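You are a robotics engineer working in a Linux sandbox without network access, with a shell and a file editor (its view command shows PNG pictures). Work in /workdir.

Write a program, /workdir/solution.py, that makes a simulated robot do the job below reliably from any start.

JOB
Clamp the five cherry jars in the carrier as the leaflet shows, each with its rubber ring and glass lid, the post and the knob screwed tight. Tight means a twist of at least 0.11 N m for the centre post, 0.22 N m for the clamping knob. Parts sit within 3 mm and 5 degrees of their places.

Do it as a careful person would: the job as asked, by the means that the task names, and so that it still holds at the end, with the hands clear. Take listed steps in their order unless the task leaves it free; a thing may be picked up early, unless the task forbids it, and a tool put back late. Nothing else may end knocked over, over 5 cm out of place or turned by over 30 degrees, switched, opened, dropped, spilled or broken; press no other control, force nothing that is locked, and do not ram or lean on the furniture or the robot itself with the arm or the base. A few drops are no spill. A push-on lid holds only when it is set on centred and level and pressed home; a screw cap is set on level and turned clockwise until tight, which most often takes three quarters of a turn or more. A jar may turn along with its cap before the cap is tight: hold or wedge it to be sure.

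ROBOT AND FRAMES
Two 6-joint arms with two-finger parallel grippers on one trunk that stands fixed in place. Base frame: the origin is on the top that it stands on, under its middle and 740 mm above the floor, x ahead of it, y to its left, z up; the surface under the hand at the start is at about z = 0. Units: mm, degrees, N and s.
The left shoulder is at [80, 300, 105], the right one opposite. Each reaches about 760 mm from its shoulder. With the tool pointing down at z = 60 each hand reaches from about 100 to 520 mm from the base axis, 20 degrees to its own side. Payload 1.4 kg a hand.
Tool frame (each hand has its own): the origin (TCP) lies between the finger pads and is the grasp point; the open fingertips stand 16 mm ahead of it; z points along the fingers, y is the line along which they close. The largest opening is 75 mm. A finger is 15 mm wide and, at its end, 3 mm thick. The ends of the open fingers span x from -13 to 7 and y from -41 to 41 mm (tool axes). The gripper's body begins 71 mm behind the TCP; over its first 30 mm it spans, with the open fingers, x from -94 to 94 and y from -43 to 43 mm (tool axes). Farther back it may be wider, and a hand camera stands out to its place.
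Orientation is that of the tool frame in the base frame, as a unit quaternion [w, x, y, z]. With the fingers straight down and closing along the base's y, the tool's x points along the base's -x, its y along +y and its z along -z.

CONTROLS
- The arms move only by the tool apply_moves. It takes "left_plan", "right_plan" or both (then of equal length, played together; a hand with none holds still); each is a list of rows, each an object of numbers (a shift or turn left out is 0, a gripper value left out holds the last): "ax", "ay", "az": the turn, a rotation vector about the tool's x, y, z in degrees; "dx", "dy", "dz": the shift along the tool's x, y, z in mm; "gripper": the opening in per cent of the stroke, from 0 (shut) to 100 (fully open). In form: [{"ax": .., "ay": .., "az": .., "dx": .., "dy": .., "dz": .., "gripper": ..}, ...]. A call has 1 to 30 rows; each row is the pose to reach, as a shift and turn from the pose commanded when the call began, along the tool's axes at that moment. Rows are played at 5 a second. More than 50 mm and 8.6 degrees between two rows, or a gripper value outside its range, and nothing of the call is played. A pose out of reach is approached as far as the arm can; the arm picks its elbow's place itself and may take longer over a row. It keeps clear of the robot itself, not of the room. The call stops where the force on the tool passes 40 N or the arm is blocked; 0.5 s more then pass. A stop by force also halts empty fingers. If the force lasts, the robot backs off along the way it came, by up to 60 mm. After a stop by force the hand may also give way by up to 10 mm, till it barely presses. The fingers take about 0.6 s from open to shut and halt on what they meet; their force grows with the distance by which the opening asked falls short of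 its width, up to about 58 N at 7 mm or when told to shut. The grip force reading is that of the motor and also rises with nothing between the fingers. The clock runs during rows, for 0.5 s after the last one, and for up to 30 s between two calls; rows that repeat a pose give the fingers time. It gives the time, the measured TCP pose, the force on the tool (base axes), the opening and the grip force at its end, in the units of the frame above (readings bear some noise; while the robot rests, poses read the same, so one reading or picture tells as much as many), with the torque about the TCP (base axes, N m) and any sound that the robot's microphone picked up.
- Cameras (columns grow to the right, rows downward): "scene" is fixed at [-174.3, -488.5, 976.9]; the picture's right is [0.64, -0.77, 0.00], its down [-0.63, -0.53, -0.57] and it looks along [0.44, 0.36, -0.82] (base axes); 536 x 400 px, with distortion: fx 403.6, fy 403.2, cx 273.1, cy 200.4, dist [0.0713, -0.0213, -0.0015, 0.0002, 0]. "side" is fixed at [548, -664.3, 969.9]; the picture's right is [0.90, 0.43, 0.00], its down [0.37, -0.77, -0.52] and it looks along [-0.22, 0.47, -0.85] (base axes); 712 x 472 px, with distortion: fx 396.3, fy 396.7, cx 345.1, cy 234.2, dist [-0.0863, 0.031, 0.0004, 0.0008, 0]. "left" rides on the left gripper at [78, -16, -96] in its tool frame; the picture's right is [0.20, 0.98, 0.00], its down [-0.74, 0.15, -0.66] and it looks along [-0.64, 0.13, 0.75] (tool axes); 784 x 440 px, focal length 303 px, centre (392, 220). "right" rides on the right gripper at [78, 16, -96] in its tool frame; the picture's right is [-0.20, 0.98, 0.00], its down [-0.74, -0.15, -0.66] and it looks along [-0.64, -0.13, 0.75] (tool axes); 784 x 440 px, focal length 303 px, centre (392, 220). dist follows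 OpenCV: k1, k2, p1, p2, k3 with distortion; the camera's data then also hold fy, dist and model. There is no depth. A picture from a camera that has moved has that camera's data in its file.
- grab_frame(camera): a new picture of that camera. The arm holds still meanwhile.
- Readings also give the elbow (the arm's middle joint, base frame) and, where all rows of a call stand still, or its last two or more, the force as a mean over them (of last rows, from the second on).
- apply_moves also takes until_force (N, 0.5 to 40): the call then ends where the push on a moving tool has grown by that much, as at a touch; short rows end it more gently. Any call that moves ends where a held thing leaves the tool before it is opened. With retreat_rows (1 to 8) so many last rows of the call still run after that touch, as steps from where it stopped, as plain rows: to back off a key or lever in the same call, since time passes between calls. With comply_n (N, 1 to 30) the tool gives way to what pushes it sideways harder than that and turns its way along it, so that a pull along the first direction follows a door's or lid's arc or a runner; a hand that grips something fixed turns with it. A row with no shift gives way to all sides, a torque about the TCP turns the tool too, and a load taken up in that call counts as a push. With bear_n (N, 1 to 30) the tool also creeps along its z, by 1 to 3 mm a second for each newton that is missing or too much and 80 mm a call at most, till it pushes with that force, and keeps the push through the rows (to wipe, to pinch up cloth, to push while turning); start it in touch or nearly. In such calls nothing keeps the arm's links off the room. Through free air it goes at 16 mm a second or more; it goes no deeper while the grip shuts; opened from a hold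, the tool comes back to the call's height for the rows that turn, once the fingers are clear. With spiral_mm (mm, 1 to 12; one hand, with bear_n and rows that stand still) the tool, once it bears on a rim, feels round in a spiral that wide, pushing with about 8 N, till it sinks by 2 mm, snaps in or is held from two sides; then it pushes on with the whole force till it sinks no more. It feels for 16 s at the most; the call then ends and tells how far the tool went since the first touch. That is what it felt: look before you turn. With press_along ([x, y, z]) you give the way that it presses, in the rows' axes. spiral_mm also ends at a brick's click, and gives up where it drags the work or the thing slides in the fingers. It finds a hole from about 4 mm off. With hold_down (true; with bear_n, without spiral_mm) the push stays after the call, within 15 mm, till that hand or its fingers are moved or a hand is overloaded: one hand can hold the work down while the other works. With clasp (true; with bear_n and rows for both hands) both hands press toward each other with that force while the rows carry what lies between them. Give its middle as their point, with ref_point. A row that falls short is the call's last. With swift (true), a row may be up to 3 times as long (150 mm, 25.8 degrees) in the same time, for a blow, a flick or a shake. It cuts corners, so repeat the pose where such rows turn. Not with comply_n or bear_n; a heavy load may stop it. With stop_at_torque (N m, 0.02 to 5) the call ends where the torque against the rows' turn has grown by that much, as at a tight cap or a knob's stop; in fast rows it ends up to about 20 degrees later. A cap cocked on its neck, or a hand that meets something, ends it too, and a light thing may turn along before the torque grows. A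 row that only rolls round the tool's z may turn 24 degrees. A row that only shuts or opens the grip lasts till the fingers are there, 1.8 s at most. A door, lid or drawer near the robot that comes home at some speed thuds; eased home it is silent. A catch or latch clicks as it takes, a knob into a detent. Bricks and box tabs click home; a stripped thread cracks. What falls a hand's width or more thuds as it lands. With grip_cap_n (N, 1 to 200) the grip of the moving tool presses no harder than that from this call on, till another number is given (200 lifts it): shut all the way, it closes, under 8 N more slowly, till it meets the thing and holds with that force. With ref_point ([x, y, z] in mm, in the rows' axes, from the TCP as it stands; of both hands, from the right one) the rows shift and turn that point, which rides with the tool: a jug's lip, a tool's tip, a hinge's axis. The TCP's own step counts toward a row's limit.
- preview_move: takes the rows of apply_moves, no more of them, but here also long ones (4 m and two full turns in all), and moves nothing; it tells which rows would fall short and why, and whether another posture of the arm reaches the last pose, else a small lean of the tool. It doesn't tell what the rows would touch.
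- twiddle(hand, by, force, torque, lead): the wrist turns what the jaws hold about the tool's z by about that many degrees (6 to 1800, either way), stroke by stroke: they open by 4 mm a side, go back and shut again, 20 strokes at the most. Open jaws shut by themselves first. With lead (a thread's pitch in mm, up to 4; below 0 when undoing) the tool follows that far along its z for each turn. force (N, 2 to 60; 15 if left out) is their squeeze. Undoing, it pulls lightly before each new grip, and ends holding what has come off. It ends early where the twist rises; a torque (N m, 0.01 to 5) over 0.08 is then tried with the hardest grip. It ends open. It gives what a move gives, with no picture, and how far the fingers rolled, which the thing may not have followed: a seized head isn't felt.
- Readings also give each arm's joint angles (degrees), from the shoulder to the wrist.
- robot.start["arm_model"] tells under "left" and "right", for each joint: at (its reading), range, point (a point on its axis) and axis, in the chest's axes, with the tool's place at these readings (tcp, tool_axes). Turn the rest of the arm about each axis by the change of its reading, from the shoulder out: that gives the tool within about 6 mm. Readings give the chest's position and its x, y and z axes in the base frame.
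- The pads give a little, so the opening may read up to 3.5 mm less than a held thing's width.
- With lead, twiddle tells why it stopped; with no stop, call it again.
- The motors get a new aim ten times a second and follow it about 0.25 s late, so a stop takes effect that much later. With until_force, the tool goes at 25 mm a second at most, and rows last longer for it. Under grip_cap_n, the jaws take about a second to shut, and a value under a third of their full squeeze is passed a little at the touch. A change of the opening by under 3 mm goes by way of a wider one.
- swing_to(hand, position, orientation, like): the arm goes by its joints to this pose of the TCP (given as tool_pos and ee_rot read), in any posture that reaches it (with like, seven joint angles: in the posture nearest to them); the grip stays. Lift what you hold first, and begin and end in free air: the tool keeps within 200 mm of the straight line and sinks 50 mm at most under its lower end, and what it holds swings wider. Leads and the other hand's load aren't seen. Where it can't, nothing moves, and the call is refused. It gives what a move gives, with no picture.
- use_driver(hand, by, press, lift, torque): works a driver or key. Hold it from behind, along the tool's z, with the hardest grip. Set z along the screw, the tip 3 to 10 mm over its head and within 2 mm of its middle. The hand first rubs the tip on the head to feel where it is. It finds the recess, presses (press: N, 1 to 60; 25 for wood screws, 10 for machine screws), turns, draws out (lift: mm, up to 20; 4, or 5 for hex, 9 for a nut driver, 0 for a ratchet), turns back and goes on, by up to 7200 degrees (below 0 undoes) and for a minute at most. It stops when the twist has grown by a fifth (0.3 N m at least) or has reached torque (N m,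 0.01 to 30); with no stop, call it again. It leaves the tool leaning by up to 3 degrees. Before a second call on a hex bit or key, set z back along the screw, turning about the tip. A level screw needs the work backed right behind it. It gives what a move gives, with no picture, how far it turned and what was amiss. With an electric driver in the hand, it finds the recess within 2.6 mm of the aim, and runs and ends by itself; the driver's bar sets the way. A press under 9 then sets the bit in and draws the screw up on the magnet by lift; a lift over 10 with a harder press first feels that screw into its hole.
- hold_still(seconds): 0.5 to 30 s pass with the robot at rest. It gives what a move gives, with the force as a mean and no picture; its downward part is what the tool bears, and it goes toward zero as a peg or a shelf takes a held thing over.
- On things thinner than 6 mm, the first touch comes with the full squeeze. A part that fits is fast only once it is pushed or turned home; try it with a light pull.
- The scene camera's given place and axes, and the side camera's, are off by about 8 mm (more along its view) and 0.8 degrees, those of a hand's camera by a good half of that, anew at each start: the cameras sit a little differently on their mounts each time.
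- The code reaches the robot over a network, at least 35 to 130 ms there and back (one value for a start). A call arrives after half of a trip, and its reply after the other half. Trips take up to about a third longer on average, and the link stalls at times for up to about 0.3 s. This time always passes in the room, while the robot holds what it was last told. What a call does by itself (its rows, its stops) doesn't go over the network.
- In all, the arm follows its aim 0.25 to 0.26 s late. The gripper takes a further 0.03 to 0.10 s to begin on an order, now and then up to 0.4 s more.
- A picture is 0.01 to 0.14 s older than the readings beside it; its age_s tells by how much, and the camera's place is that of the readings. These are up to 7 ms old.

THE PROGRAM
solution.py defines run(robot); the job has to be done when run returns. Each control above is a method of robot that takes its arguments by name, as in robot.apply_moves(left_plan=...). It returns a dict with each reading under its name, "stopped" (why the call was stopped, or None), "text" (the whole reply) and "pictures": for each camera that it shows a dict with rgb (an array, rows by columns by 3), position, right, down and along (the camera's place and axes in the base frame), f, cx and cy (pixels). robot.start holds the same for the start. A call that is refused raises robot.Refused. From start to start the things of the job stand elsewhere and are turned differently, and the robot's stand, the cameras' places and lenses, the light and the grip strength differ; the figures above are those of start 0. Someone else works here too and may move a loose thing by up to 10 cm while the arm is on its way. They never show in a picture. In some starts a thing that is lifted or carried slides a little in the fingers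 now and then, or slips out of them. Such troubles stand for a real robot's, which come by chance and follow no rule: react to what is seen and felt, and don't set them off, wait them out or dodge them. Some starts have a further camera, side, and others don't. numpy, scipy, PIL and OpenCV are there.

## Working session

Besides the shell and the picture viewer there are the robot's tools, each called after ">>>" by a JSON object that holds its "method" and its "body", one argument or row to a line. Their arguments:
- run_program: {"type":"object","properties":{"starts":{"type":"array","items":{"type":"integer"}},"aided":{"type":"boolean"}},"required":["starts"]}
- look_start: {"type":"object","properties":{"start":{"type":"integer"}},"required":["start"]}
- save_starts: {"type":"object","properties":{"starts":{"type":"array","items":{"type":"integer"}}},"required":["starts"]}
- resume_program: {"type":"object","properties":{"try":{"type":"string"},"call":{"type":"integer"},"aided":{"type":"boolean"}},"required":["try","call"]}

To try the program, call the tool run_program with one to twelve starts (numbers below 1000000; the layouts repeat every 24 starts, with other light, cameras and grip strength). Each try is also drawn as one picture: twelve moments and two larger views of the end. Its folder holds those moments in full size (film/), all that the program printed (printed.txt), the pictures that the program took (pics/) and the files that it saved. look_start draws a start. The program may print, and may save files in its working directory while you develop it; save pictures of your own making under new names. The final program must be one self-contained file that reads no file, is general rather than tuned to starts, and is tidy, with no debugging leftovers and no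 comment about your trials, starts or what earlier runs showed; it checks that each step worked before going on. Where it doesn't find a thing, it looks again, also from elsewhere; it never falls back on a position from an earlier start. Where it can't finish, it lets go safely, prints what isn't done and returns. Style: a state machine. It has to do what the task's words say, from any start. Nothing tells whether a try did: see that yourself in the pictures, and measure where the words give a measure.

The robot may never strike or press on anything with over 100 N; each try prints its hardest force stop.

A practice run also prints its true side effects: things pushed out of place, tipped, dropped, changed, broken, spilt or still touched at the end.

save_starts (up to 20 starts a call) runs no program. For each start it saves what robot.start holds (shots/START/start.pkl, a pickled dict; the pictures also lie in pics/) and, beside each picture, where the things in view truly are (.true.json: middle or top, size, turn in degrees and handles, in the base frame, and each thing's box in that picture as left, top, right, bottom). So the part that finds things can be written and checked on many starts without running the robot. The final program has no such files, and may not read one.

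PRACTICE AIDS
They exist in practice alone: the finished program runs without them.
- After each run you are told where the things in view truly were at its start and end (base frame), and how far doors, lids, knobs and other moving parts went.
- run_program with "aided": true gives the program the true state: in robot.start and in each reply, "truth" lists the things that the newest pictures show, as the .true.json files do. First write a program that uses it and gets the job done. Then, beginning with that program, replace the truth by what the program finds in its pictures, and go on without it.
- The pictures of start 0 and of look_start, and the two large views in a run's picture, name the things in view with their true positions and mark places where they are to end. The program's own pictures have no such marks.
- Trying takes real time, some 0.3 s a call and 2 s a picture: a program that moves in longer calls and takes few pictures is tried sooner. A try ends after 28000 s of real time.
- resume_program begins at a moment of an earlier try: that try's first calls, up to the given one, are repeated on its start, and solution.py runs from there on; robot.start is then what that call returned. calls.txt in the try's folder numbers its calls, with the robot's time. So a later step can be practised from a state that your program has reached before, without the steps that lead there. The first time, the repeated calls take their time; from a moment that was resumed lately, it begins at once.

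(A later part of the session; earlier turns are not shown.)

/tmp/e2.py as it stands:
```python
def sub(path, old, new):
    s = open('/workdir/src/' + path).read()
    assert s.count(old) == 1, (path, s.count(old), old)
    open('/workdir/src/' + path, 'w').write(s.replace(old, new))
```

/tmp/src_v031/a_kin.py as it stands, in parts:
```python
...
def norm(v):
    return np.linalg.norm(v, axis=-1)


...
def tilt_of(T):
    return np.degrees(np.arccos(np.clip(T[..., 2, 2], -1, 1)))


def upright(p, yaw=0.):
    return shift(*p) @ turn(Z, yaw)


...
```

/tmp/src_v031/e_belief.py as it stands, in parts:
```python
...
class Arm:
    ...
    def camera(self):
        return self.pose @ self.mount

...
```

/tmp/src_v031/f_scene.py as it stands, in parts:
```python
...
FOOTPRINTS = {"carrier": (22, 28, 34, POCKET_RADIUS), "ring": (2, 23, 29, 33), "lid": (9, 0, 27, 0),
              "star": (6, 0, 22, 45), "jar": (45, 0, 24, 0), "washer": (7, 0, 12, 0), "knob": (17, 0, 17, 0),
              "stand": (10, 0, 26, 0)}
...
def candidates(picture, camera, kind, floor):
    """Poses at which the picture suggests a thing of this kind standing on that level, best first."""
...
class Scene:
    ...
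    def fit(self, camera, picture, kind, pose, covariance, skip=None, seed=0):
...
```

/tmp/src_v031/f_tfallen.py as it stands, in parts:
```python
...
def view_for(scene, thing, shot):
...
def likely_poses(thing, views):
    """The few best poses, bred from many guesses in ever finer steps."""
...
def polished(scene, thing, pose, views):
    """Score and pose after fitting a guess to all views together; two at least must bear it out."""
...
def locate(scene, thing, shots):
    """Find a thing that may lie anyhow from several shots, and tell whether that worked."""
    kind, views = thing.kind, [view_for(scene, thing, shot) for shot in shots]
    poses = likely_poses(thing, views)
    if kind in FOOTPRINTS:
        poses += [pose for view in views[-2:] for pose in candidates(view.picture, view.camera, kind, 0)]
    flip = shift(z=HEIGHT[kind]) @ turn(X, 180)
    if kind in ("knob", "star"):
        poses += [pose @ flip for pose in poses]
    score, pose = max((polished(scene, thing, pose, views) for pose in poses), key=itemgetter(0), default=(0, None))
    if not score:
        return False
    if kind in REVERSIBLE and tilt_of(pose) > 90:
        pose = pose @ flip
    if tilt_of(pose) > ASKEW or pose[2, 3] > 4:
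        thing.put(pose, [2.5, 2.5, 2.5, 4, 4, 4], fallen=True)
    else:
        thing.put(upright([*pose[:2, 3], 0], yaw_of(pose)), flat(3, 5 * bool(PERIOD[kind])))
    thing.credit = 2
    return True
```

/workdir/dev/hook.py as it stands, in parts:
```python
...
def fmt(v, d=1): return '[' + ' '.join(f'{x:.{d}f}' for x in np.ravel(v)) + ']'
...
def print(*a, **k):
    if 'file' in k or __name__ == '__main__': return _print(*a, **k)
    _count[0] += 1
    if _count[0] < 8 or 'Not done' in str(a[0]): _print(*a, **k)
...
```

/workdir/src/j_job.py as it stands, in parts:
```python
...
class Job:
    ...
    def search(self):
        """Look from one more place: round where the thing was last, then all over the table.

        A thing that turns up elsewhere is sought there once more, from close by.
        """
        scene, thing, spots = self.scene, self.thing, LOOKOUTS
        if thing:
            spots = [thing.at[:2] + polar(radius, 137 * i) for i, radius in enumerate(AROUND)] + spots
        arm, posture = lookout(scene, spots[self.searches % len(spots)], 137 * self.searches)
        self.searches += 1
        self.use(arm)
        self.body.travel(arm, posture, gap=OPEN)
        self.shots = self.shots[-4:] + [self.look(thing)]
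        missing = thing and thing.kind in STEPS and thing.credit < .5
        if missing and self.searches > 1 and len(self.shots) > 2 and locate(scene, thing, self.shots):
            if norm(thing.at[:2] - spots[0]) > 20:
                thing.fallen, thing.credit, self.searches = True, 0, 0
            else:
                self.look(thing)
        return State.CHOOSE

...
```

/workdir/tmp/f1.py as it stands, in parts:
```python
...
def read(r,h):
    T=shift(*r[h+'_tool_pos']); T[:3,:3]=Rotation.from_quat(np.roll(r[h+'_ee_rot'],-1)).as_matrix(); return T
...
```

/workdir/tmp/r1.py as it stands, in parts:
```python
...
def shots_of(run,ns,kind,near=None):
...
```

```bash
cd /workdir && cat src/f_scene.py
```

```text
# ---------------------------------------------------------------- finding and following things in pictures

TABLE_STEP, TABLE_CORNER, TABLE_SIZE = 2.5, np.array([-120., -900.]), (370, 720)

# Per kind: height at which it shows best from above, inner and outer radius there, radius that tells its turn.
FOOTPRINTS = {"carrier": (22, 28, 34, POCKET_RADIUS), "ring": (2, 23, 29, 33), "lid": (9, 0, 27, 0),
              "star": (6, 0, 22, 45), "jar": (45, 0, 24, 0), "washer": (7, 0, 12, 0), "knob": (17, 0, 17, 0),
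              "stand": (10, 0, 26, 0)}
# Spots on a ring's tab, beside and beyond it, and last on the ring's wall, with their weights.
TAB_SPOTS = np.array([[x, y, 1.5, 1 / 9] for x in (31, 33, 35) for y in (-4, 0, 4)]
                     + [[x, y, 1.5, -1 / 6] for x, y in ((32, -8), (35, -8), (32, 8), (35, 8), (42, -3), (42, 3))]
                     + [[25.75, 0, 3, 0]])


def flat(xy, yaw=0.):
    """Sigma of a thing that stays level on what it stands on."""
    return [xy, xy, 0, 0, 0, yaw]


def laid_flat(image, plane, size):
    """The image laid onto a grid, and the depth of each cell; plane takes (column, row, 1) into the camera's frame."""
    laid = cv2.warpPerspective(image, LENS @ plane, size, flags=cv2.INTER_LINEAR | cv2.WARP_INVERSE_MAP)
    return laid, plane[2, 0] * np.arange(size[0]) + plane[2, 1] * np.arange(size[1])[:, None] + plane[2, 2]


def from_above(image, camera, height):
    """The image laid onto a level plane, with x along its columns and y along its rows."""
    grid = np.array([[TABLE_STEP, 0, TABLE_CORNER[0]], [0, TABLE_STEP, TABLE_CORNER[1]], [0, 0, height], [0, 0, 1]])
    laid, depth = laid_flat(image, inv(camera)[:3] @ grid, TABLE_SIZE)
    return laid * ((depth > 40) & (depth < 640))


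def band(inner, outer):
    """Averaging kernel over a circular band, and the direction of each of its cells."""
    reach = int(outer / TABLE_STEP) + 1
    y, x = np.mgrid[-reach:reach + 1, -reach:reach + 1] * TABLE_STEP
    cells = (np.hypot(x, y) >= inner) & (np.hypot(x, y) <= outer)
    return cells / cells.sum(), np.arctan2(y, x)


def candidates(picture, camera, kind, floor):
    """Poses at which the picture suggests a thing of this kind standing on that level, best first."""
    height, inner, outer, turn_radius = FOOTPRINTS[kind]
    kernel, direction = band(inner, outer)
    yaws = np.arange(0, PERIOD[kind], 4.) if turn_radius else np.zeros(1)
    spokes = polar(turn_radius / TABLE_STEP, yaws[:, None] + np.arange(0, 360, PERIOD[kind] or 360)).transpose(1, 2, 0)
    if kind == "carrier":
        laid = from_above(np.log(picture.smooth.mean(2) + 40), camera, floor + height)
        gx, gy = cv2.Scharr(laid, -1, 1, 0) / 32, cv2.Scharr(laid, -1, 0, 1) / 32
        energy = gx ** 2 + gy ** 2 + 3e-4
        laid = (cv2.filter2D((gx ** 2 - gy ** 2) / energy, -1, kernel * np.cos(2 * direction))
                + cv2.filter2D(2 * gx * gy / energy, -1, kernel * np.sin(2 * direction)))
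        laid = cv2.dilate(laid, np.ones((3, 3), np.uint8))
        response = np.max([np.mean([np.roll(laid, -np.round(spoke[::-1]).astype(int), (0, 1)) for spoke in five], 0)
                           for five in spokes], 0)
    else:
        laid = from_above(picture.map(kind) * ~picture.hidden, camera, floor + height)
        response = cv2.filter2D(laid, -1, kernel) - cv2.filter2D(laid, -1, band(outer + 5, outer + 12)[0])
    response = blurred(response, 1)
    peaks = np.argwhere((response == cv2.dilate(response, np.ones((17, 17), np.uint8))) & (response > .2))
    for row, column in sorted(peaks, key=lambda peak: -response[tuple(peak)])[:2 + 2 * COUNT[kind]]:
        yaw = yaws[sample(laid, spokes + [column, row]).sum(1).argmax()]
        yield upright([*(TABLE_CORNER + TABLE_STEP * np.array([column, row])), floor], yaw)


LEAFLET_LEAN, LEAFLET_STEP = 29.5, 4.
# The leaflet's drawings: across, up, radius, darkness.
LEAFLET_BLOTS = [(-101, 52, 37, .5), (101, 52, 34, 1), (-152, 130, 28, .4), (-50, 133, 29, .6), (50, 112, 18, .6),
                 (152, 112, 16, .5), (150, 145, 11, 1.5), (-152, 222, 31, .6), (-52, 212, 23, .4), (50, 220, 28, .4),
                 (150, 220, 28, .3)] + [(across, 289, 9, .6) for across in range(-190, 90, 14)]


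def find_leaflet(views):
    """Pose of the leaflet's lower edge, from (picture, camera pose) pairs."""
    up, across = np.mgrid[0:308:LEAFLET_STEP, -212:213:LEAFLET_STEP]
    blots = [darkness * (np.hypot(across - a, up - b) < radius) for a, b, radius, darkness in LEAFLET_BLOTS]
    pattern = blurred(np.max(blots, 0).astype(np.float32), 1)
    pattern -= blurred(pattern, 6)
    maps = []
    for picture, camera in views:
        light, shown = np.clip(picture.colour[2], -1.5, .3), (~picture.hidden).astype(np.float32)
        maps.append((np.dstack([blurred(light, 1), shown]), inv(camera)))
    grid = np.array([[0, 0, 0], [-LEAFLET_STEP, 0, 720], [0, LEAFLET_STEP, 0], [0, 0, 1]])

    def best_at(x, yaw):
        frame, total = upright([x, 0, 0], yaw), 0
        for image, view in maps:
            laid, depth = laid_flat(image, view[:3] @ frame @ turn(Y, LEAFLET_LEAN) @ grid, (361, len(up)))
            light, shown = laid[..., 0], ((laid[..., 1] > .99) & (depth > 60)).astype(np.float32)
            total += shown * np.clip(blurred(light * shown, 6) / (blurred(shown, 6) + 1e-6) - light, -.3, .3)
        scores = cv2.matchTemplate(total, pattern, cv2.TM_CCORR)[0]
        return scores.max() * (1 - .01 * abs(yaw)), x, yaw, frame @ shift(y=720 - 212 - LEAFLET_STEP * scores.argmax())

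    _, x, yaw, pose = max((best_at(x, 0) for x in range(400, 760, 12)), key=itemgetter(0))
    for step in (2, 1):
        nearby = [best_at(x + 4 * step * i, yaw + 2 * step * j) for i, j in product((-1, 0, 1), repeat=2)]
        _, x, yaw, pose = max(nearby, key=itemgetter(0))
    return pose


def to_easel(leaflet, points):
    """Distance, or a little less, from points to the wedge that the leaflet stands as."""
    x, y, z = np.moveaxis(apply(inv(leaflet), points), -1, 0)
    sine, cosine = polar(1, LEAFLET_LEAN)[::-1]
    return np.maximum.reduce([z * sine - x * cosine - 4, np.abs(y) - 216, z - 275, x - 260])


class Scene:
    """The arms and things as far as the hand cameras have shown them."""

    def __init__(self):
        self.belief = Belief()
        self.arms = {hand: Arm(self.belief, hand) for hand in SIDE}
        for arm in self.arms.values():
            arm.trust_usual_posture()
        self.things, self.leaflet, self.rack = [], None, np.zeros((0, 4))

    def all(self, kind):
        return [thing for thing in self.things if thing.kind == kind]

    def one(self, kind):
        return next(iter(self.all(kind)), None)

    def wall(self):
        """How far ahead there is room for certain."""
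        return max([690.] + [thing.at[0] + 45 for thing in self.things])

    def add(self, kind, pose, sigma, parent=None):
        self.things.append(Thing(self.belief, kind, pose, sigma, parent))
        return self.things[-1]

    def forget(self, thing):
        for child in [other for other in self.things if other.parent is thing]:
            self.forget(child)
        self.things.remove(thing)
        self.belief.dismiss(thing)

    def picture_of(self, arm, rgb):
        picture = Picture(rgb, np.median(arm.tints, 0) if arm.tints else None)
        picture.hidden = finger_mask(arm.mount, arm.gap)
        return picture

    def link(self, arm, thing):
        """Matrix from the filter's errors to the step of a thing against the arm's camera."""
        return adjoint(inv(thing.pose)) @ (thing.jacobian() - arm.jacobian())

    def fit(self, camera, picture, kind, pose, covariance, skip=None, seed=0):
        view = inv(camera)
        T = view @ pose
        middle, size = apply(T, np.array([[0, 0, HEIGHT[kind] / 2]]))[0], np.hypot(RADIUS[kind], HEIGHT[kind] / 2)
        others = []
        for other in self.things:
            if other is not skip and other.credit > .5:
                place = view @ other.pose
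                centre = apply(place, np.array([[0, 0, HEIGHT[other.kind] / 2]]))[0]
                reach = np.hypot(RADIUS[other.kind], HEIGHT[other.kind] / 2)
                along = np.clip(centre @ middle / (middle @ middle), 0, 1)
                if norm(centre - along * middle) < reach + size * along:
                    others.append((other.kind, place))
        return Fit(picture, kind, T, covariance, others, seed)

    def accept(self, arm, thing, fit):
        self.belief.update(self.link(arm, thing), fit.information, fit.pull)
        thing.credit = min(max(thing.credit, 0) + 2 * fit.quality * fit.outline.share, 4)
        thing.seen = True
        if thing.kind == "ring":
            self.find_tab(arm, fit.outline.picture, thing)

    def find_tab(self, arm, picture, ring):
        """Turn a ring to where the picture shows its tab; in the hand it can have turned only a little."""
        angles = np.arange(-25., 26) if ring is arm.held else np.arange(-180., 180)
        points = apply(inv(arm.camera) @ ring.pose @ turn(Z, angles), TAB_SPOTS[:, :3])
        shown = picture.shows(points.reshape(-1, 3)).reshape(len(angles), -1).all(1)
        red, blue = (sample(colour, project(points)) for colour in picture.colour[:2])
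        wall = max(np.percentile(red[:, -1], 70), .75)
        scores = ramp(red, .6 * wall, .9 * wall) * ramp(blue, -.1, -.28) @ TAB_SPOTS[:, 3] * shown
        best = angles[scores.argmax()]
        if scores.max() > max(.65, scores[np.abs(wrap(angles - best)) > 25].max(initial=0) + .25):
            angle = best + np.average(wrap(angles - best), weights=np.maximum(scores - .75 * scores.max(), 0))
            if abs(angle) > 2.5:
                ring.local = ring.local @ turn(Z, angle)
                ring.loosen(flat(0, 2))

    def measure(self, arm, picture, thing, doubt=None):
        """Fit a thing where it is expected, or within doubt (a covariance) of there if that fits clearly better."""
        covariance = self.belief.spread(self.link(arm, thing))
        fit = self.fit(arm.camera, picture, thing.kind, thing.pose, covariance, thing)
        if doubt is not None and fit.in_view:
            rivals = [self.fit(arm.camera, picture, thing.kind, thing.pose, covariance + doubt, thing, seed)
                      for seed in range(8)]
            rival = max(rivals, key=lambda rival: rival.score * rival.good)
            if rival.good and rival.score > fit.score + .22:
                self.belief.age(thing.slots, 1, doubt)
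                fit, thing.strayed = rival, norm(rival.step * [1, 1, 1, .6, .6, 0]) > 1.5
        if fit.good:
            self.accept(arm, thing, fit)
        elif fit.absent:
            thing.credit = min(thing.credit, 2 if doubt is None else 0) - 200 / max(norm(fit.outline.T[:3, 3]), 200)

    def follow(self, arm, picture, wanted=()):
        """Measure all known things, those that show best first; wanted ones are also sought off their places."""
        distance = {thing: norm(thing.at - arm.camera[:3, 3]) for thing in self.things}
        rank = {thing: (distance[thing] - RADIUS[thing.kind]) * TRICKY.get(thing.kind, 1) for thing in self.things}
        for thing in sorted(self.things, key=rank.get):
            thing.seen = thing.strayed = False
            if (shows_well(arm.camera, thing.at) or distance[thing] < 200) and not thing.lost:
                self.measure(arm, picture, thing, doubt_of(thing) if thing in wanted else None)

    def sight(self, arm, picture, kind):
        """Guess and fit for each thing of a kind that stands loose in the picture and was not seen there yet."""
        floors = [0.] if kind != "ring" else [RACK_HEIGHT] if self.leaflet is None else [RACK_HEIGHT, 0.]
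        for floor in floors:
            for pose in candidates(picture, arm.camera, kind, floor):
                taken = any(thing.seen and overlap(kind, pose, thing) for thing in self.things)
                if not taken and self.possible(arm, pose[:3, 3]):
                    doubt = np.add(flat(7 if kind == "jar" else 4, 4 * bool(PERIOD[kind])), [0, 0, 4, 1, 1, 0])
                    stale = next((thing for thing in self.all(kind) if overlap(kind, pose, thing)), None)
                    fit = self.fit(arm.camera, picture, kind, pose, np.diag(doubt ** 2), stale)
                    if fit.good and fit.outline.share > .5:
                        yield pose, fit

    def discover(self, arm, picture, kinds):
        """Add the things of these kinds that the picture shows and that are not known yet."""
        for kind in kinds:
            for pose, fit in self.sight(arm, picture, kind):
                self.accept(arm, self.add(kind, pose, unplaced(kind)), fit)

    def missed(self, kind):
        """The loose things of a kind that the pictures no longer bear out."""
        return [thing for thing in self.all(kind)
                if thing.credit < .5 and not (thing.seen or thing.placed or isinstance(thing.parent, Arm))]

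    def refind(self, arm, picture):
        """Take what stands in a new place for the nearest thing of its kind that is missed."""
        for kind in FOOTPRINTS:
            known = self.all(kind)
            if len(known) >= COUNT[kind] and not self.missed(kind) or any(thing.lost for thing in known):
                continue
            for pose, fit in self.sight(arm, picture, kind):
                there = [thing for thing in self.all(kind) if overlap(kind, pose, thing)]
                if not there and len(self.all(kind)) < COUNT[kind]:
                    there = [self.add(kind, pose, unplaced(kind))]
                thing = min(there or self.missed(kind), key=lambda thing: norm(thing.at - pose[:3, 3]), default=None)
                if thing and not (thing.placed or thing.fallen or thing is arm.held):
                    self.move(thing, pose)
                    self.accept(arm, thing, fit)

    def move(self, thing, pose):
        """Put a thing elsewhere on the table; what it carries is taken to have turned as little as may be."""
        change = yaw_of(pose) - yaw_of(thing.pose)
        for child in [other for other in self.things if other.parent is thing]:
            child.local = turn(Z, wrap(change, PERIOD[thing.kind] or 1) - change) @ child.local
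        thing.put(pose, unplaced(thing.kind))

    def possible(self, arm, point):
        """Whether a place is within reach, in good view, and clear of the robot's feet and the leaflet."""
        reach = min(norm((point - base_of(hand))[:2]) for hand in SIDE)
        ray = np.linspace(arm.camera[:3, 3], point, 30)
        return (70 < reach < 720 and norm(point[:2]) > 65 and shows_well(arm.camera, point)
                and (self.leaflet is None or to_easel(self.leaflet, ray).min() > 0))

    def prune(self, spare=0):
        """Forget the loose things that are least borne out where they overlap others or are too many."""
        kept = []
        for thing in sorted(self.things, key=lambda thing: (thing.parent is None, -thing.credit)):
            many = sum(other.kind == thing.kind for other in kept) >= COUNT[thing.kind] + spare * (thing.credit > 0)
            clash = any(overlap(thing.kind, thing.pose, other) for other in kept if other.parent is None)
            if thing.parent is None and (many or clash):
                self.forget(thing)
            else:
                kept.append(thing)

    def survey(self, shots):
        """Build the scene from (arm, joint angles, image): find the things, then measure them all afresh."""
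        start = self.belief.covariance.copy()
        for arm in self.arms.values():
            images = [rgb for owner, _, rgb in shots if owner is arm]
            arm.tints, arm.mount = [Picture(rgb).tint for rgb in images], find_mount(arm.hand, images, arm.gap)
        for arm, q, rgb in shots:
            arm.moved_to(q)
            picture = self.picture_of(arm, rgb)
            self.follow(arm, picture)
            self.discover(arm, picture, FOOTPRINTS)
            self.prune(spare=3)
        self.leaflet = find_leaflet((self.picture_of(arm, rgb), arm.true_pose(q) @ arm.mount) for arm, q, rgb in shots)
        for thing in [thing for thing in self.things if to_easel(self.leaflet, thing.at[None])[0] < -10]:
            self.forget(thing)
        self.prune(spare=1)
        self.belief.covariance = np.pad(start / 2, (0, len(self.belief.covariance) - len(start)))
        for thing in self.things:
            thing.put(thing.local, flat(8, 3 * bool(PERIOD[thing.kind])))
            thing.credit = min(thing.credit, .6)
        for arm, q, rgb in shots:
            arm.moved_to(q)
            self.follow(arm, self.picture_of(arm, rgb))
        self.prune()
        rings = np.array(sorted((ring.at for ring in self.all("ring")), key=lambda at: at[1]))
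        if len(rings) > 1:
            along = (rings[-1] - rings[0]) / norm(rings[-1] - rings[0])
            self.rack = np.array([[*at[:2], 19, RACK_HEIGHT]
                                  for at in segment(rings[0] - 30 * along, rings[-1] + 30 * along, 10)[0]])


def unplaced(kind):
    return np.add(flat(50, 30 * bool(PERIOD[kind])), [0, 0, .1, .05, .05, 0])


def doubt_of(thing):
    """Covariance of a step that a thing may have made unnoticed."""
    kind, yaw = thing.kind, 10 * bool(PERIOD[thing.kind])
    if isinstance(thing.parent, Arm):
        pads = adjoint(inv(thing.local) @ shift(z=GRIPS[kind].depth))
        sigma = [1.5, .4, 1.5, 1, 2 if kind == "knob" else 5, 4 if kind == "ring" else 1]
        return pads @ np.diag(np.square(sigma)) @ pads.T + np.diag([0, 0, 3. ** 2, 0, 0, 0])
    if thing.fallen:
        return thing.noise([4, 4, 3, 7, 7, 7])
    if thing.parent is None:
        return thing.noise(np.add(flat(7, yaw), [0, 0, 2, 3, 3, 0] if kind == "ring" else 0))
    return thing.noise([0, 0, 1, 0, 0, yaw] if thing.placed else [2.5, 2.5, 3, 6, 6, yaw])


def shows_well(camera, point):
    """Whether a place is near enough, and seen steeply enough, to be measured."""
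    ray = point - camera[:3, 3]
    return norm(ray) < 540 and -ray[2] > .3 * norm(ray) and ray @ camera[:3, 2] > 0


def overlap(kind, pose, thing):
    """Whether a thing of this kind at this pose would stand in another one's place."""
    radii = [min(RADIUS[k], 30) if k == "star" else RADIUS[k] for k in (kind, thing.kind)]
    return norm((pose[:3, 3] - thing.at)[:2]) < .8 * sum(radii) and thing.at[2] < 40
```

```bash
cd /workdir && timeout 500 python tmp/r1.py "[('031_start199',[256,258,260,262,264],'jar',(681,320)),('031_start199',[260,262,264,266,268],'jar',(681,320)),('031_start199',[266,268,270,272,274],'jar',(728,364))]" 2>&1 | tail -20; grep -n "def lost" -B2 -A6 src/e_belief.py
```

```text
031_start199 [256, 258, 260, 262, 264] jar from [681 320 -0] -> ('[728.0 364.3 0.0]', '[0.00 0.00 1.00]', 0, False) 2.2s 4.5s
   plan 0.062 left pitch 59 tool z [0.85 0.11 -0.52] y [-0.13 0.99 0.00] SPOT 1.5s
031_start199 [260, 262, 264, 266, 268] jar from [681 320 -0] -> None 2.4s 6.0s
031_start199 [266, 268, 270, 272, 274] jar from [728 364 0] -> None 3.1s 6.7s
170-
171-    @property
172:    def lost(self):
173-        return self.fallen and self.credit < .5
174-
175-    def jacobian(self):
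176-        J = np.zeros((6, len(self.belief.covariance))) if self.parent is None else self.parent.jacobian()
177-        J[:, self.slots] += adjoint(self.pose)
178-        return J
```

View /workdir/tmp/a.png

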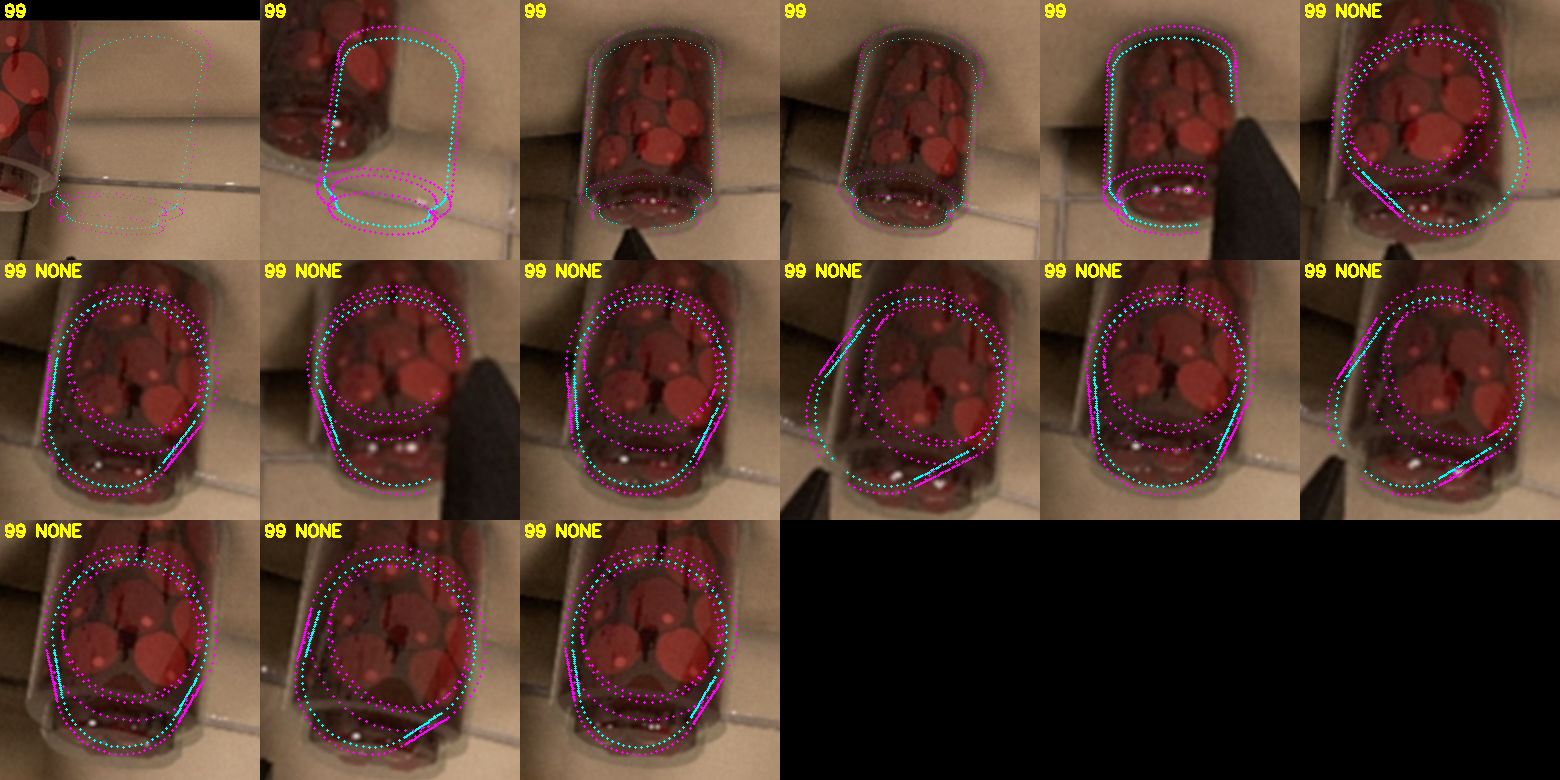

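```bash
cd /workdir && cat > tmp/v1.py <<'E'
import sys; sys.argv=sys.argv[:1]
src=open('tmp/r1.py').read().split("if __name__")[0]; exec(src)
for ns in ([260,262,264,266,268],[266,268,270,272,274]):
    sc,thing,shots,at=shots_of('031_start199',ns,'jar',(700,340))
    views=[view_for(sc,thing,s) for s in shots]
    for v in views:
        print('cam',fmt(v.camera[:3,3],0),[(fmt(p[:3,3],0),round(polished(sc,thing,p,views)[0],2)) for p in candidates(v.picture,v.camera,'jar',0) if p[0,3]>600])
    p=upright([728,364,0]); s,q=polished(sc,thing,p,views); print('given',s,fmt(q[:3,3]),tilt_of(q))
    for v in views:
        f=sc.fit(v.camera,v.picture,'jar',p,np.diag(np.array([2.5,2.5,2.5,4,4,4])**2),thing); print('   ',f.in_view and (f.good,round(f.score,2),round(f.edge,2),round(f.agreement,2),round(f.colour,2),fmt(f.step)))
E
timeout 300 python tmp/v1.py; sed -n '/^class Fit/,$p' src/d_picture.py
```

```text
cam [478 410 162] [('[670 375 0]', 0), ('[782 355 0]', 0)]
cam [491 330 161] [('[675 358 0]', 0), ('[792 375 0]', 0)]
cam [415 369 214] [('[672 368 0]', 0), ('[770 362 0]', 0), ('[730 360 0]', np.float64(5.51))]
cam [489 347 163] [('[672 362 0]', 0), ('[702 365 0]', 0), ('[780 372 0]', 0)]
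cam [488 285 158] [('[672 348 0]', 0), ('[792 388 0]', 0)]
given 5.525358764680679 [727.3 365.1 0.5] 1.149469920773159
    (np.True_, np.float64(1.14), np.float64(0.54), np.float64(0.6), np.float32(0.52), '[-1.4 0.3 0.8 -0.2 -0.8 -0.0]')
    (np.True_, np.float64(1.13), np.float64(0.59), np.float64(0.54), np.float32(0.5), '[0.7 0.3 0.9 -0.2 -1.1 0.0]')
    (np.True_, np.float64(1.06), np.float64(0.63), np.float64(0.44), np.float32(0.63), '[0.7 0.7 -0.5 -2.0 -4.6 -0.0]')
    (np.True_, np.float64(1.16), np.float64(0.61), np.float64(0.57), np.float32(0.55), '[-0.9 3.0 -0.6 -0.1 -0.5 -0.0]')
    (np.True_, np.float64(1.21), np.float64(0.61), np.float64(0.6), np.float32(0.5), '[0.6 0.8 0.7 -0.2 -1.4 0.0]')
cam [489 347 163] [('[672 362 0]', 0), ('[702 365 0]', 0), ('[780 372 0]', 0)]
cam [488 285 158] [('[672 348 0]', 0), ('[792 388 0]', 0)]
cam [524 352 133] [('[672 362 0]', 0), ('[802 370 0]', 0)]
cam [513 318 128] [('[668 352 0]', 0), ('[798 380 0]', 0)]
cam [531 348 132] [('[672 362 0]', 0), ('[775 372 0]', 0)]
given 5.420524932693732 [729.0 365.9 -1.7] 0.48973943865172703
    (np.True_, np.float64(1.16), np.float64(0.61), np.float64(0.57), np.float32(0.55), '[-0.9 3.0 -0.6 -0.1 -0.5 -0.0]')
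    (np.True_, np.float64(1.21), np.float64(0.61), np.float64(0.6), np.float32(0.5), '[0.6 0.8 0.7 -0.2 -1.4 0.0]')
    (np.True_, np.float64(1.08), np.float64(0.57), np.float64(0.52), np.float32(0.42), '[-0.6 2.3 0.1 -0.3 -1.1 -0.0]')
    (np.True_, np.float64(0.9), np.float64(0.58), np.float64(0.41), np.float32(0.42), '[3.8 0.2 -5.6 -1.7 6.2 0.0]')
    (np.True_, np.float64(0.9), np.float64(0.57), np.float64(0.4), np.float32(0.34), '[3.1 1.8 -5.1 -1.1 3.3 -0.0]')
class Fit:
    """Pose of a kind in a picture, from a guess T and its covariance in the thing's axes.

    step leads from T to the pose found; information and pull state what the picture alone says about the step.
    """

    EDGE_NOISE, COMMON_NOISE = .5, np.array([.2, .2, .3])

    def __init__(self, picture, kind, T, covariance, others=(), seed=0):
        self.edge = self.colour = self.surprise = self.agreement = 0.
        self.outline = Outline(picture, kind, T, others)
        if not self.in_view:
            return
        root = root_of(covariance)
        self.step = search(self.outline, root, seed)
        for reach in (3., 2.5, 2., 1.5, 1.5):
            self.outline = Outline(picture, kind, T @ pose_of(self.step), others)
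            if not self.in_view:
                return
            self.refine(root, reach)
        self.edge, self.colour = (score[0] for score in self.outline.support(self.outline.pixels[None], 0))
        self.colour = max(self.colour, .15 * (1 - self.outline.colourful))

    @property
    def quality(self):
        return min(self.edge, self.colour)

    @property
    def score(self):
        return self.edge + self.agreement - .01 * self.surprise ** 2 if self.in_view else 0.

    @property
    def in_view(self):
        return len(self.outline.points) > 20 and self.outline.share > .2

    @property
    def good(self):
        return self.edge > .45 and self.colour > .1 and self.agreement > .3 and self.surprise < 10 * self.agreement

    @property
    def absent(self):
        return self.outline.share > .6 and len(self.outline.points) > 20 and min(self.edge / .4, self.colour / .07) < 1

    def refine(self, root, reach):
        """One robust Gauss-Newton step; a common shift and swell of the outline are allowed for."""
        outline = self.outline
        offsets, found = outline.offsets(reach)
        own = outline.jacobian()
        vague = VAGUE.get(outline.kind, 1)
        J = np.c_[own, np.c_[outline.normals, outline.coloured] * self.COMMON_NOISE * vague]
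        wanted, miss = offsets + own @ self.step, offsets
        spacing = np.median(norm(np.diff(outline.pixels, axis=0)))
        for _ in range(3):
            weight = found * min(spacing / 5, 1) / (vague * self.EDGE_NOISE * (1 + (miss / (.6 * reach)) ** 2)) ** 2
            H, g = J.T @ (J * weight[:, None]), J.T @ (weight * wanted)
            common = np.linalg.inv(H[6:, 6:] + np.eye(3))
            self.information = H[:6, :6] - H[:6, 6:] @ common @ H[6:, :6]
            self.pull = g[:6] - H[:6, 6:] @ common @ g[6:]
            draw = np.linalg.solve(np.eye(6) + root.T @ self.information @ root, root.T @ self.pull)
            self.step = root @ draw
            miss = wanted - J @ np.r_[self.step, common @ (g[6:] - H[6:, :6] @ self.step)]
        self.surprise = norm(draw)
        self.agreement = np.mean(found & (np.abs(miss) < .7))


# ---------------------------------------------------------------- the hand's own fingers in its camera

FINGER_RIM = np.array([[5.29, 24.3, -59.53], [6.79, 22.54, -48.18], [6.62, 7.36, -11.44], [6.45, 2.75, 15.26],
                       [6.94, -.05, 15.62], [-4.44, -.04, 15.76], [-17.15, 0., 1.76], [-40.16, 1.53, -23.67],
                       [-50.96, 2.27, -35.73]])
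FINGER_ROOT = np.array([[7, 0, -72], [7, 25, -72], [-94, 0, -60], [-94, 25, -60], [-70, 0, -48]])
PALM = np.array([[x, y, z] for x in (-94, 9) for y in (-62, 62) for z in (-66, -90)])


def nominal_mount(hand):
    return CAMERA if hand == "right" else MIRROR @ CAMERA @ np.diag([-1., 1., 1., 1.])


def finger_mask(mount, gap):
    """The pixels that the hand covers in its own camera."""
    mask = np.zeros(SIZE[::-1], np.uint8)
    finger = np.vstack([FINGER_RIM, FINGER_ROOT]) + [0, gap / 2, 0]
    for part in (finger[2:8], finger[[0, 1, 2, 7, 8, 9, 10, 11, 12, 13]], PALM):
        for side in (1, -1):
            pixels = project(apply(inv(mount), part * [1, side, 1]))
            cv2.fillConvexPoly(mask, cv2.convexHull(np.round(pixels).astype(np.int32)), 1)
    return cv2.dilate(mask, np.ones((9, 9), np.uint8)) > 0


def find_mount(hand, images, gap):
    """Where the camera truly sits on the hand, from the outline of the open fingers."""
    grey = np.mean([np.log(blurred(rgb.mean(2, np.float32), .7) + 20) for rgb in images], 0)
    rim = FINGER_RIM + [0, gap / 2, 0]
    lines = [segment(*(rim[i:i + 2] * [1, side, 1])[::side], 2.2) for side in (1, -1) for i in range(1, len(rim) - 1)]
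    points, tangents = (np.vstack(part) for part in zip(*lines))

    def pixels(mounts, along=0.):
        return project(apply(inv(mounts), points + along * tangents))

    nominal = nominal_mount(hand)
    along = pixels(nominal, .01) - pixels(nominal)
    normals = along[:, ::-1] * [-1, 1] / norm(along)[:, None]
    mounts = shift(*np.reshape(np.meshgrid(*[np.arange(-16, 16.1, 1.5)] * 3), (3, -1))) @ nominal
    soft, at = blurred(grey, 1.5), pixels(mounts)
    contrast = (sample(soft, at + 3 * normals) - sample(soft, at - 3 * normals)).mean(1)
    error = difference(mounts[contrast.argmax()], nominal)
    prior = np.diag(1 / np.array([6, 6, 6, .35, .35, .35]) ** 2)
    for reach in (6, 4, 3, 2, 2, 2):
        at = pixels(nudged(nominal, error))
        steps = np.arange(-reach - 1, reach + 1.01, .25)
        profile = np.exp(sample(grey, at[:, None] + steps[:, None] * normals[:, None]))
        slope = profile[:, 4:] - profile[:, :-4]
        peak = np.maximum(slope - .8 * slope.max(1, keepdims=True), 0) + 1e-9
        offsets = peak @ steps[2:-2] / peak.sum(1)
        J = np.stack([((pixels(nudged(nominal, error + .01 * d)) - at) * normals).sum(1) / .01 for d in np.eye(6)], 1)
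        weight = (slope.max(1) > 12) / (.3 * (1 + (3 * offsets / reach) ** 2)) ** 2
        error += np.linalg.solve(J.T @ (J * weight[:, None]) + prior, J.T @ (weight * offsets) - prior @ error)
    return nudged(nominal, error)
```

```bash
cd /workdir && python - <<'E'
exec(open('/tmp/e2.py').read())
sub('f_tfallen.py','''    poses = likely_poses(thing, views)
    if kind in FOOTPRINTS:''','''    poses = [thing.pose, *likely_poses(thing, views)]
    if kind in FOOTPRINTS:''')
sub('j_job.py','''            if norm(thing.at[:2] - spots[0]) > 20:
                thing.fallen, thing.credit, self.searches = True, 0, 0
''','''            if thing.fallen and norm(thing.at[:2] - spots[0]) > 20:
                thing.credit, self.searches = 0, 0
''')
sub('j_job.py','''        A thing that turns up elsewhere is sought there once more, from close by.''','''        A thing that turns up elsewhere and askew is sought there once more, from close by.''')
E
python dev/build.py dev/hook.py; cat tmp/m1.py | head -60; cat dev/hook.py; cat dev/x2.py
```

```text
2527 lines
exec(open('tmp/r1.py').read().split("if __name__")[0])
import builtins
def note(*a): builtins.print(*[str(x)[:150] for x in a]) if not str(a[0]).startswith(' ') else None
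def dump(*a): pass
class Mock:
    Refused=KeyError
    def __init__(s,job):
        s.job=job; s.T={h:forward(h,a.q) for h,a in job.scene.arms.items()}; s.gap={h:a.gap for h,a in job.scene.arms.items()}; s.n=0; s.kw=None; s.truth=None; s.start=s.reply()
    def reply(s,stopped=None):
        r=dict(stopped=stopped,text='',time=0)
        for h,T in s.T.items():
            r[h+'_tool_pos']=T[:3,3]; r[h+'_ee_rot']=np.roll(Rotation.from_matrix(T[:3,:3]).as_quat(),1); r[h+'_finger_gap']=s.gap[h]; r[h+'_force']=[0,0,0]; r[h+'_ft_torque']=[0,0,0]; r[h+'_gripper_force']=0
        return r
    def apply_moves(s,**kw):
        s.n+=1
        for h in SIDE:
            rows=kw.get(h+'_plan')
            if rows:
                P=np.array([np.eye(4)]+[pose_of([r[k] for k in ROW_KEYS]) for r in rows]); d=vector_of(inv(P[:-1])@P[1:])
                assert len(rows)<=30 and norm(d[:,:3]).max()<50 and norm(d[:,3:]).max()<8.6,(d,)
                s.T[h]=s.T[h]@P[-1]
                if 'gripper' in rows[-1]: s.gap[h]=rows[-1]['gripper']*.75 or GRIPS[s.job.thing.kind].width
        return s.reply('torque' if 'stop_at_torque' in kw else None)
def go(run,ck,ns,kind,steps):
    job,n,name=undump(f'runs/{run}/'+ck); sc,thing,shots,_=shots_of(run,ns,kind)
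    for t in job.scene.things: t.fallen=False
    job.body.robot=Mock(job); job.n0=0
    pool=[Shot(job.scene.arms[s.arm.hand],*s[1:]) for s in shots]
    def look(self,*w):
        for t in self.scene.things: t.seen=not t.lost
        return pool.pop(0) if pool else None
    Job.look=look
    real=globals().setdefault('_loc',locate)
    def loc(scene,thing,shots):
        if shots[-1] is not None: ok=real(scene,thing,shots)
        else:
            P=LAST[0]; ok=True
            if kind=='post': thing.put(shift(*P[:2,3],9.5)@turn(Z,bearing(P[:3,2]))@turn(Y,90),[1]*6,fallen=True)
            else: thing.put(upright([*P[:2,3],0],yaw_of(P)),flat(2))
            thing.credit=2
        note('LOCATE',ok,fmt(thing.at,0)); return ok
    globals()['locate']=loc
    LAST=[None]; lose=globals().setdefault('_lose',Job.lose)
    def lose2(self): LAST[0]=self.thing.pose; lose(self)
    Job.lose=lose2
    state=State(name)
    for i in range(steps):
        try: state=job.step(state)
        except Trouble as e: state=State.RECOVER
        if not state: break
go('025_start48','ck0064_recover.pkl',[67,69,71,73],'post',24)
go('025_start68','ck0507_recover.pkl',[510,536,538,541],'ring',24)
go('025_start53','ck0692_recover.pkl',[695,697,699,702],'star',18)


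# ================= DEV HOOKS =================
import pickle, time, os, io, traceback, gzip
np.set_printoptions(precision=1, suppress=True, linewidth=170)
class _P(pickle.Pickler):
    def persistent_id(s, o):
        if isinstance(o, type) and o.__name__ in ('Scene','Belief','Arm','Thing','Body','Job','Plan','Place','Grip','State','Stroke','Shot') : return o.__name__
        if isinstance(o, Counted): return 'ROBOT'
class _U(pickle.Unpickler):
    def persistent_load(s, n): return globals().get(n)
def dump(o, f):
    with open(f, 'wb') as h: _P(h).dump(o)
def undump(f): return _U(open(f, 'rb')).load()
Thing.placed = Thing.strayed = Thing.fallen = False; Job.twisted = []; Job.shots = []; Thing.tumbles = 0; Arm.bears = 0.; Arm.barred = np.zeros((0, 6))
JOB = None; VERBOSE = 1
def fmt(v, d=1): return '[' + ' '.join(f'{x:.{d}f}' for x in np.ravel(v)) + ']'
def rel():
    j = JOB
    if j is None or j.arm is None or j.thing is None or j.thing not in j.scene.things: return ''
    if j.statename in ('approach', 'grasp') and j.arm.held is None: return 'hand' + fmt(difference(j.arm.pose, j.taking()))
    if j.statename in ('straddle', 'tighten', 'twist'):
        if j.stroke is None: return ''
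        c = j.thing.parent; d = inv(upright(j.thing.at)) @ j.arm.pose @ inv(j.stroke.grasp)
        return f'hand{fmt(d[:3, 3])} yaw {yaw_of(d):.0f} z {j.thing.local[2, 3]:.1f} carrier{fmt([*c.at[:2], yaw_of(c.pose)])}'
    if j.place is None or j.statename == 'search': return ''
    T = inv(j.place.pose) @ j.thing.pose
    return 'rel' + fmt(T[:3, 3]) + f' tilt {tilt_of(T):.1f} yaw {yaw_of(T):.0f}'
class Counted:
    def __init__(s, r, n=0): s.r = r; s.n = n; s.start = r.start; s.Refused = r.Refused; s.last = r.start; s.log = []; s.truth = r.start.get('truth'); s.kw = None
    def __getattr__(s, k):
        f = getattr(s.r, k)
        def g(**kw):
            out = f(**kw); s.n += 1
            if k != 'grab_frame': s.last = out; s.kw = kw
            s.truth = out.get('truth') or s.truth
            s.log.append((s.n, k, kw, {a: b for a, b in out.items() if a != 'pictures'}))
            return out
        return g
def _wrap_epoch(name):
    f = getattr(Thing, name)
    def g(s, *a, **k):
        s.epoch = getattr(s, 'epoch', 0) + 1; s.uid = getattr(s, 'uid', None) or time.time_ns()
        return f(s, *a, **k)
    setattr(Thing, name, g)
_wrap_epoch('put'); _wrap_epoch('loosen')
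def note(*a):
    with open('trace.txt', 'a') as f: print(*a, file=f)
_take = Body.take
def take(s, r):
    out = _take(s, r)
    if JOB is not None and JOB.arm is not None and getattr(s.robot, 'kw', None):
        h = JOB.arm.hand; kw = s.robot.kw; s.robot.kw = None
        more = ' | '.join(l for l in r['text'].split('\n') if not l.startswith(('left_', 'right_', 'chest', 'time', 'stopped', 'left joints', 'right joints', 'truth')))
        note(' ', s.robot.n, f"{len(kw.get(h + '_plan', []))}r", rel(), 'F' + fmt(r[h + '_force'], 0), f"Tz {r[h + '_ft_torque'][2]:.2f} gap {r[h + '_finger_gap']:.1f}/{r[h + '_gripper_force']:.0f}",
             *[k for k in kw if k not in (h + '_plan', 'grip_cap_n')], ('STOP ' + r['stopped'][:110]) if r['stopped'] else '', more[:200])
    return out
Body.take = take
_picture_of = Scene.picture_of
def picture_of(s, arm, shot):
    if JOB is not None and s.leaflet is not None:
        small = cv2.imencode('.png', shot, [cv2.IMWRITE_PNG_COMPRESSION, 1])[1]
        dump((s, arm.hand, small, JOB.statename + ' ' + (JOB.thing.kind if JOB.thing else '')), f'look{JOB.body.robot.n:04d}.pkl')
    return _picture_of(s, arm, shot)
Scene.picture_of = picture_of
_look = Job.look
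def look(s, *a, **k):
    out = _look(s, *a, **k)
    t = s.thing
    note(' ', s.body.robot.n, 'LOOK', 'seen' if t is not None and t.seen else 'UNSEEN', *['STRAYED-' + u.kind for u in s.scene.things if u.strayed], rel(), ''.join(u.kind[0].upper() if u.placed else u.kind[0] for u in s.scene.things if u.seen), 'inhand' + fmt(vector_of(t.local @ s.grasp_pose)) if t is not None and t is s.arm.held else '')
    return out
Job.look = look
_step = Job.step
STOP = lambda job, state: job.body.robot.n > getattr(job, 'n0', 0) + 1250
def step(s, state):
    global JOB
    JOB = s; s.statename = state.value; n = s.body.robot.n
    if state.value != 'survey':
        dump((s, n, state.value), f'ck{n:04d}_{state.value}.pkl')
        if STOP(s, state): note('STOPPED AT', n, state.value); return None
    t = s.thing
    more = ''
    if state.value in ('tighten', 'twist'): more = f"{s.arm.hand} pitch {np.degrees(np.arccos(-s.stroke.grasp[2, 2])):.0f} {s.stroke.first:.0f}..{s.stroke.last:.0f}"
    if state.value == 'approach':
        g = s.grasp_pose; more = f"{s.arm.hand} at {fmt(t.at, 0)} pitch {np.degrees(np.arccos(-g[2, 2])):.0f} -> {'TUMBLE' if s.place is None else ('SPOT' if s.place.holder is None else '') + fmt(s.place.pose[:3, 3], 0)}{' FALLEN tilt %.0f' % tilt_of(t.pose) if t.fallen else ''}"
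    note(n, state.value.upper(), t.kind if t and state.value != 'choose' else '', more, f"t={s.body.reply['time']:.0f} cpu={time.process_time():.0f}")
    try:
        out = _step(s, state)
        if state.value == 'check' and s.place.holder is not None: note('OFFSET', t.seen, fmt(offset_of(t, s.place)), truth_of(t.kind if t.kind != 'jar' else 'cherry'))
        if state.value == 'twist': note('OFFSET twist', round(yaw_of(s.twisted[-1].local)), round(yaw_of(s.twisted[-1].pose)), truth_of('ring'))
        return out
    except Trouble as e: note('TROUBLE', e); raise
    except Exception: note('TROUBLE EXC', traceback.format_exc()); raise
Job.step = step
def truth_of(kind):
    return ' '.join(f"{fmt(t['centre'], 0)}y{t['yaw']:.0f}t{t['tilt']:.0f}" for t in JOB.body.robot.truth or [] if kind in t['name'] and norm(np.array(t['centre'][:2]) - JOB.thing.at[:2]) < 30)
def launch(robot, ck=None, state=None, prepare=None):
    if ck is None: job, state = Job(Counted(robot)), State.SURVEY
    else:
        job, n, name = undump('/workdir/runs/' + ck); job.body.robot = Counted(robot, n); job.body.take(robot.start); state = State(state or name)
    job.n0 = job.body.robot.n
    if prepare: prepare(job)
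    try: job.run(state)
    except Exception: note(traceback.format_exc()); print(traceback.format_exc()[-600:])
    finally: pickle.dump(job.body.robot.log, open('log.pkl', 'wb'))
_print = print; _count = [0]
def print(*a, **k):
    if 'file' in k or __name__ == '__main__': return _print(*a, **k)
    _count[0] += 1
    if _count[0] < 8 or 'Not done' in str(a[0]): _print(*a, **k)
def run(robot): launch(robot)
_locate0 = locate
def locate(scene, thing, shots):
    ok = _locate0(scene, thing, shots)
    note('LOCATE', thing.kind, len(shots), ok, fmt(thing.at, 0), f'tilt {tilt_of(thing.pose):.0f}', 'fallen' if thing.fallen else 'flat')
    return ok
def run(robot): launch(robot, ck='027_start113/ck0727_release.pkl', state='seat')
```

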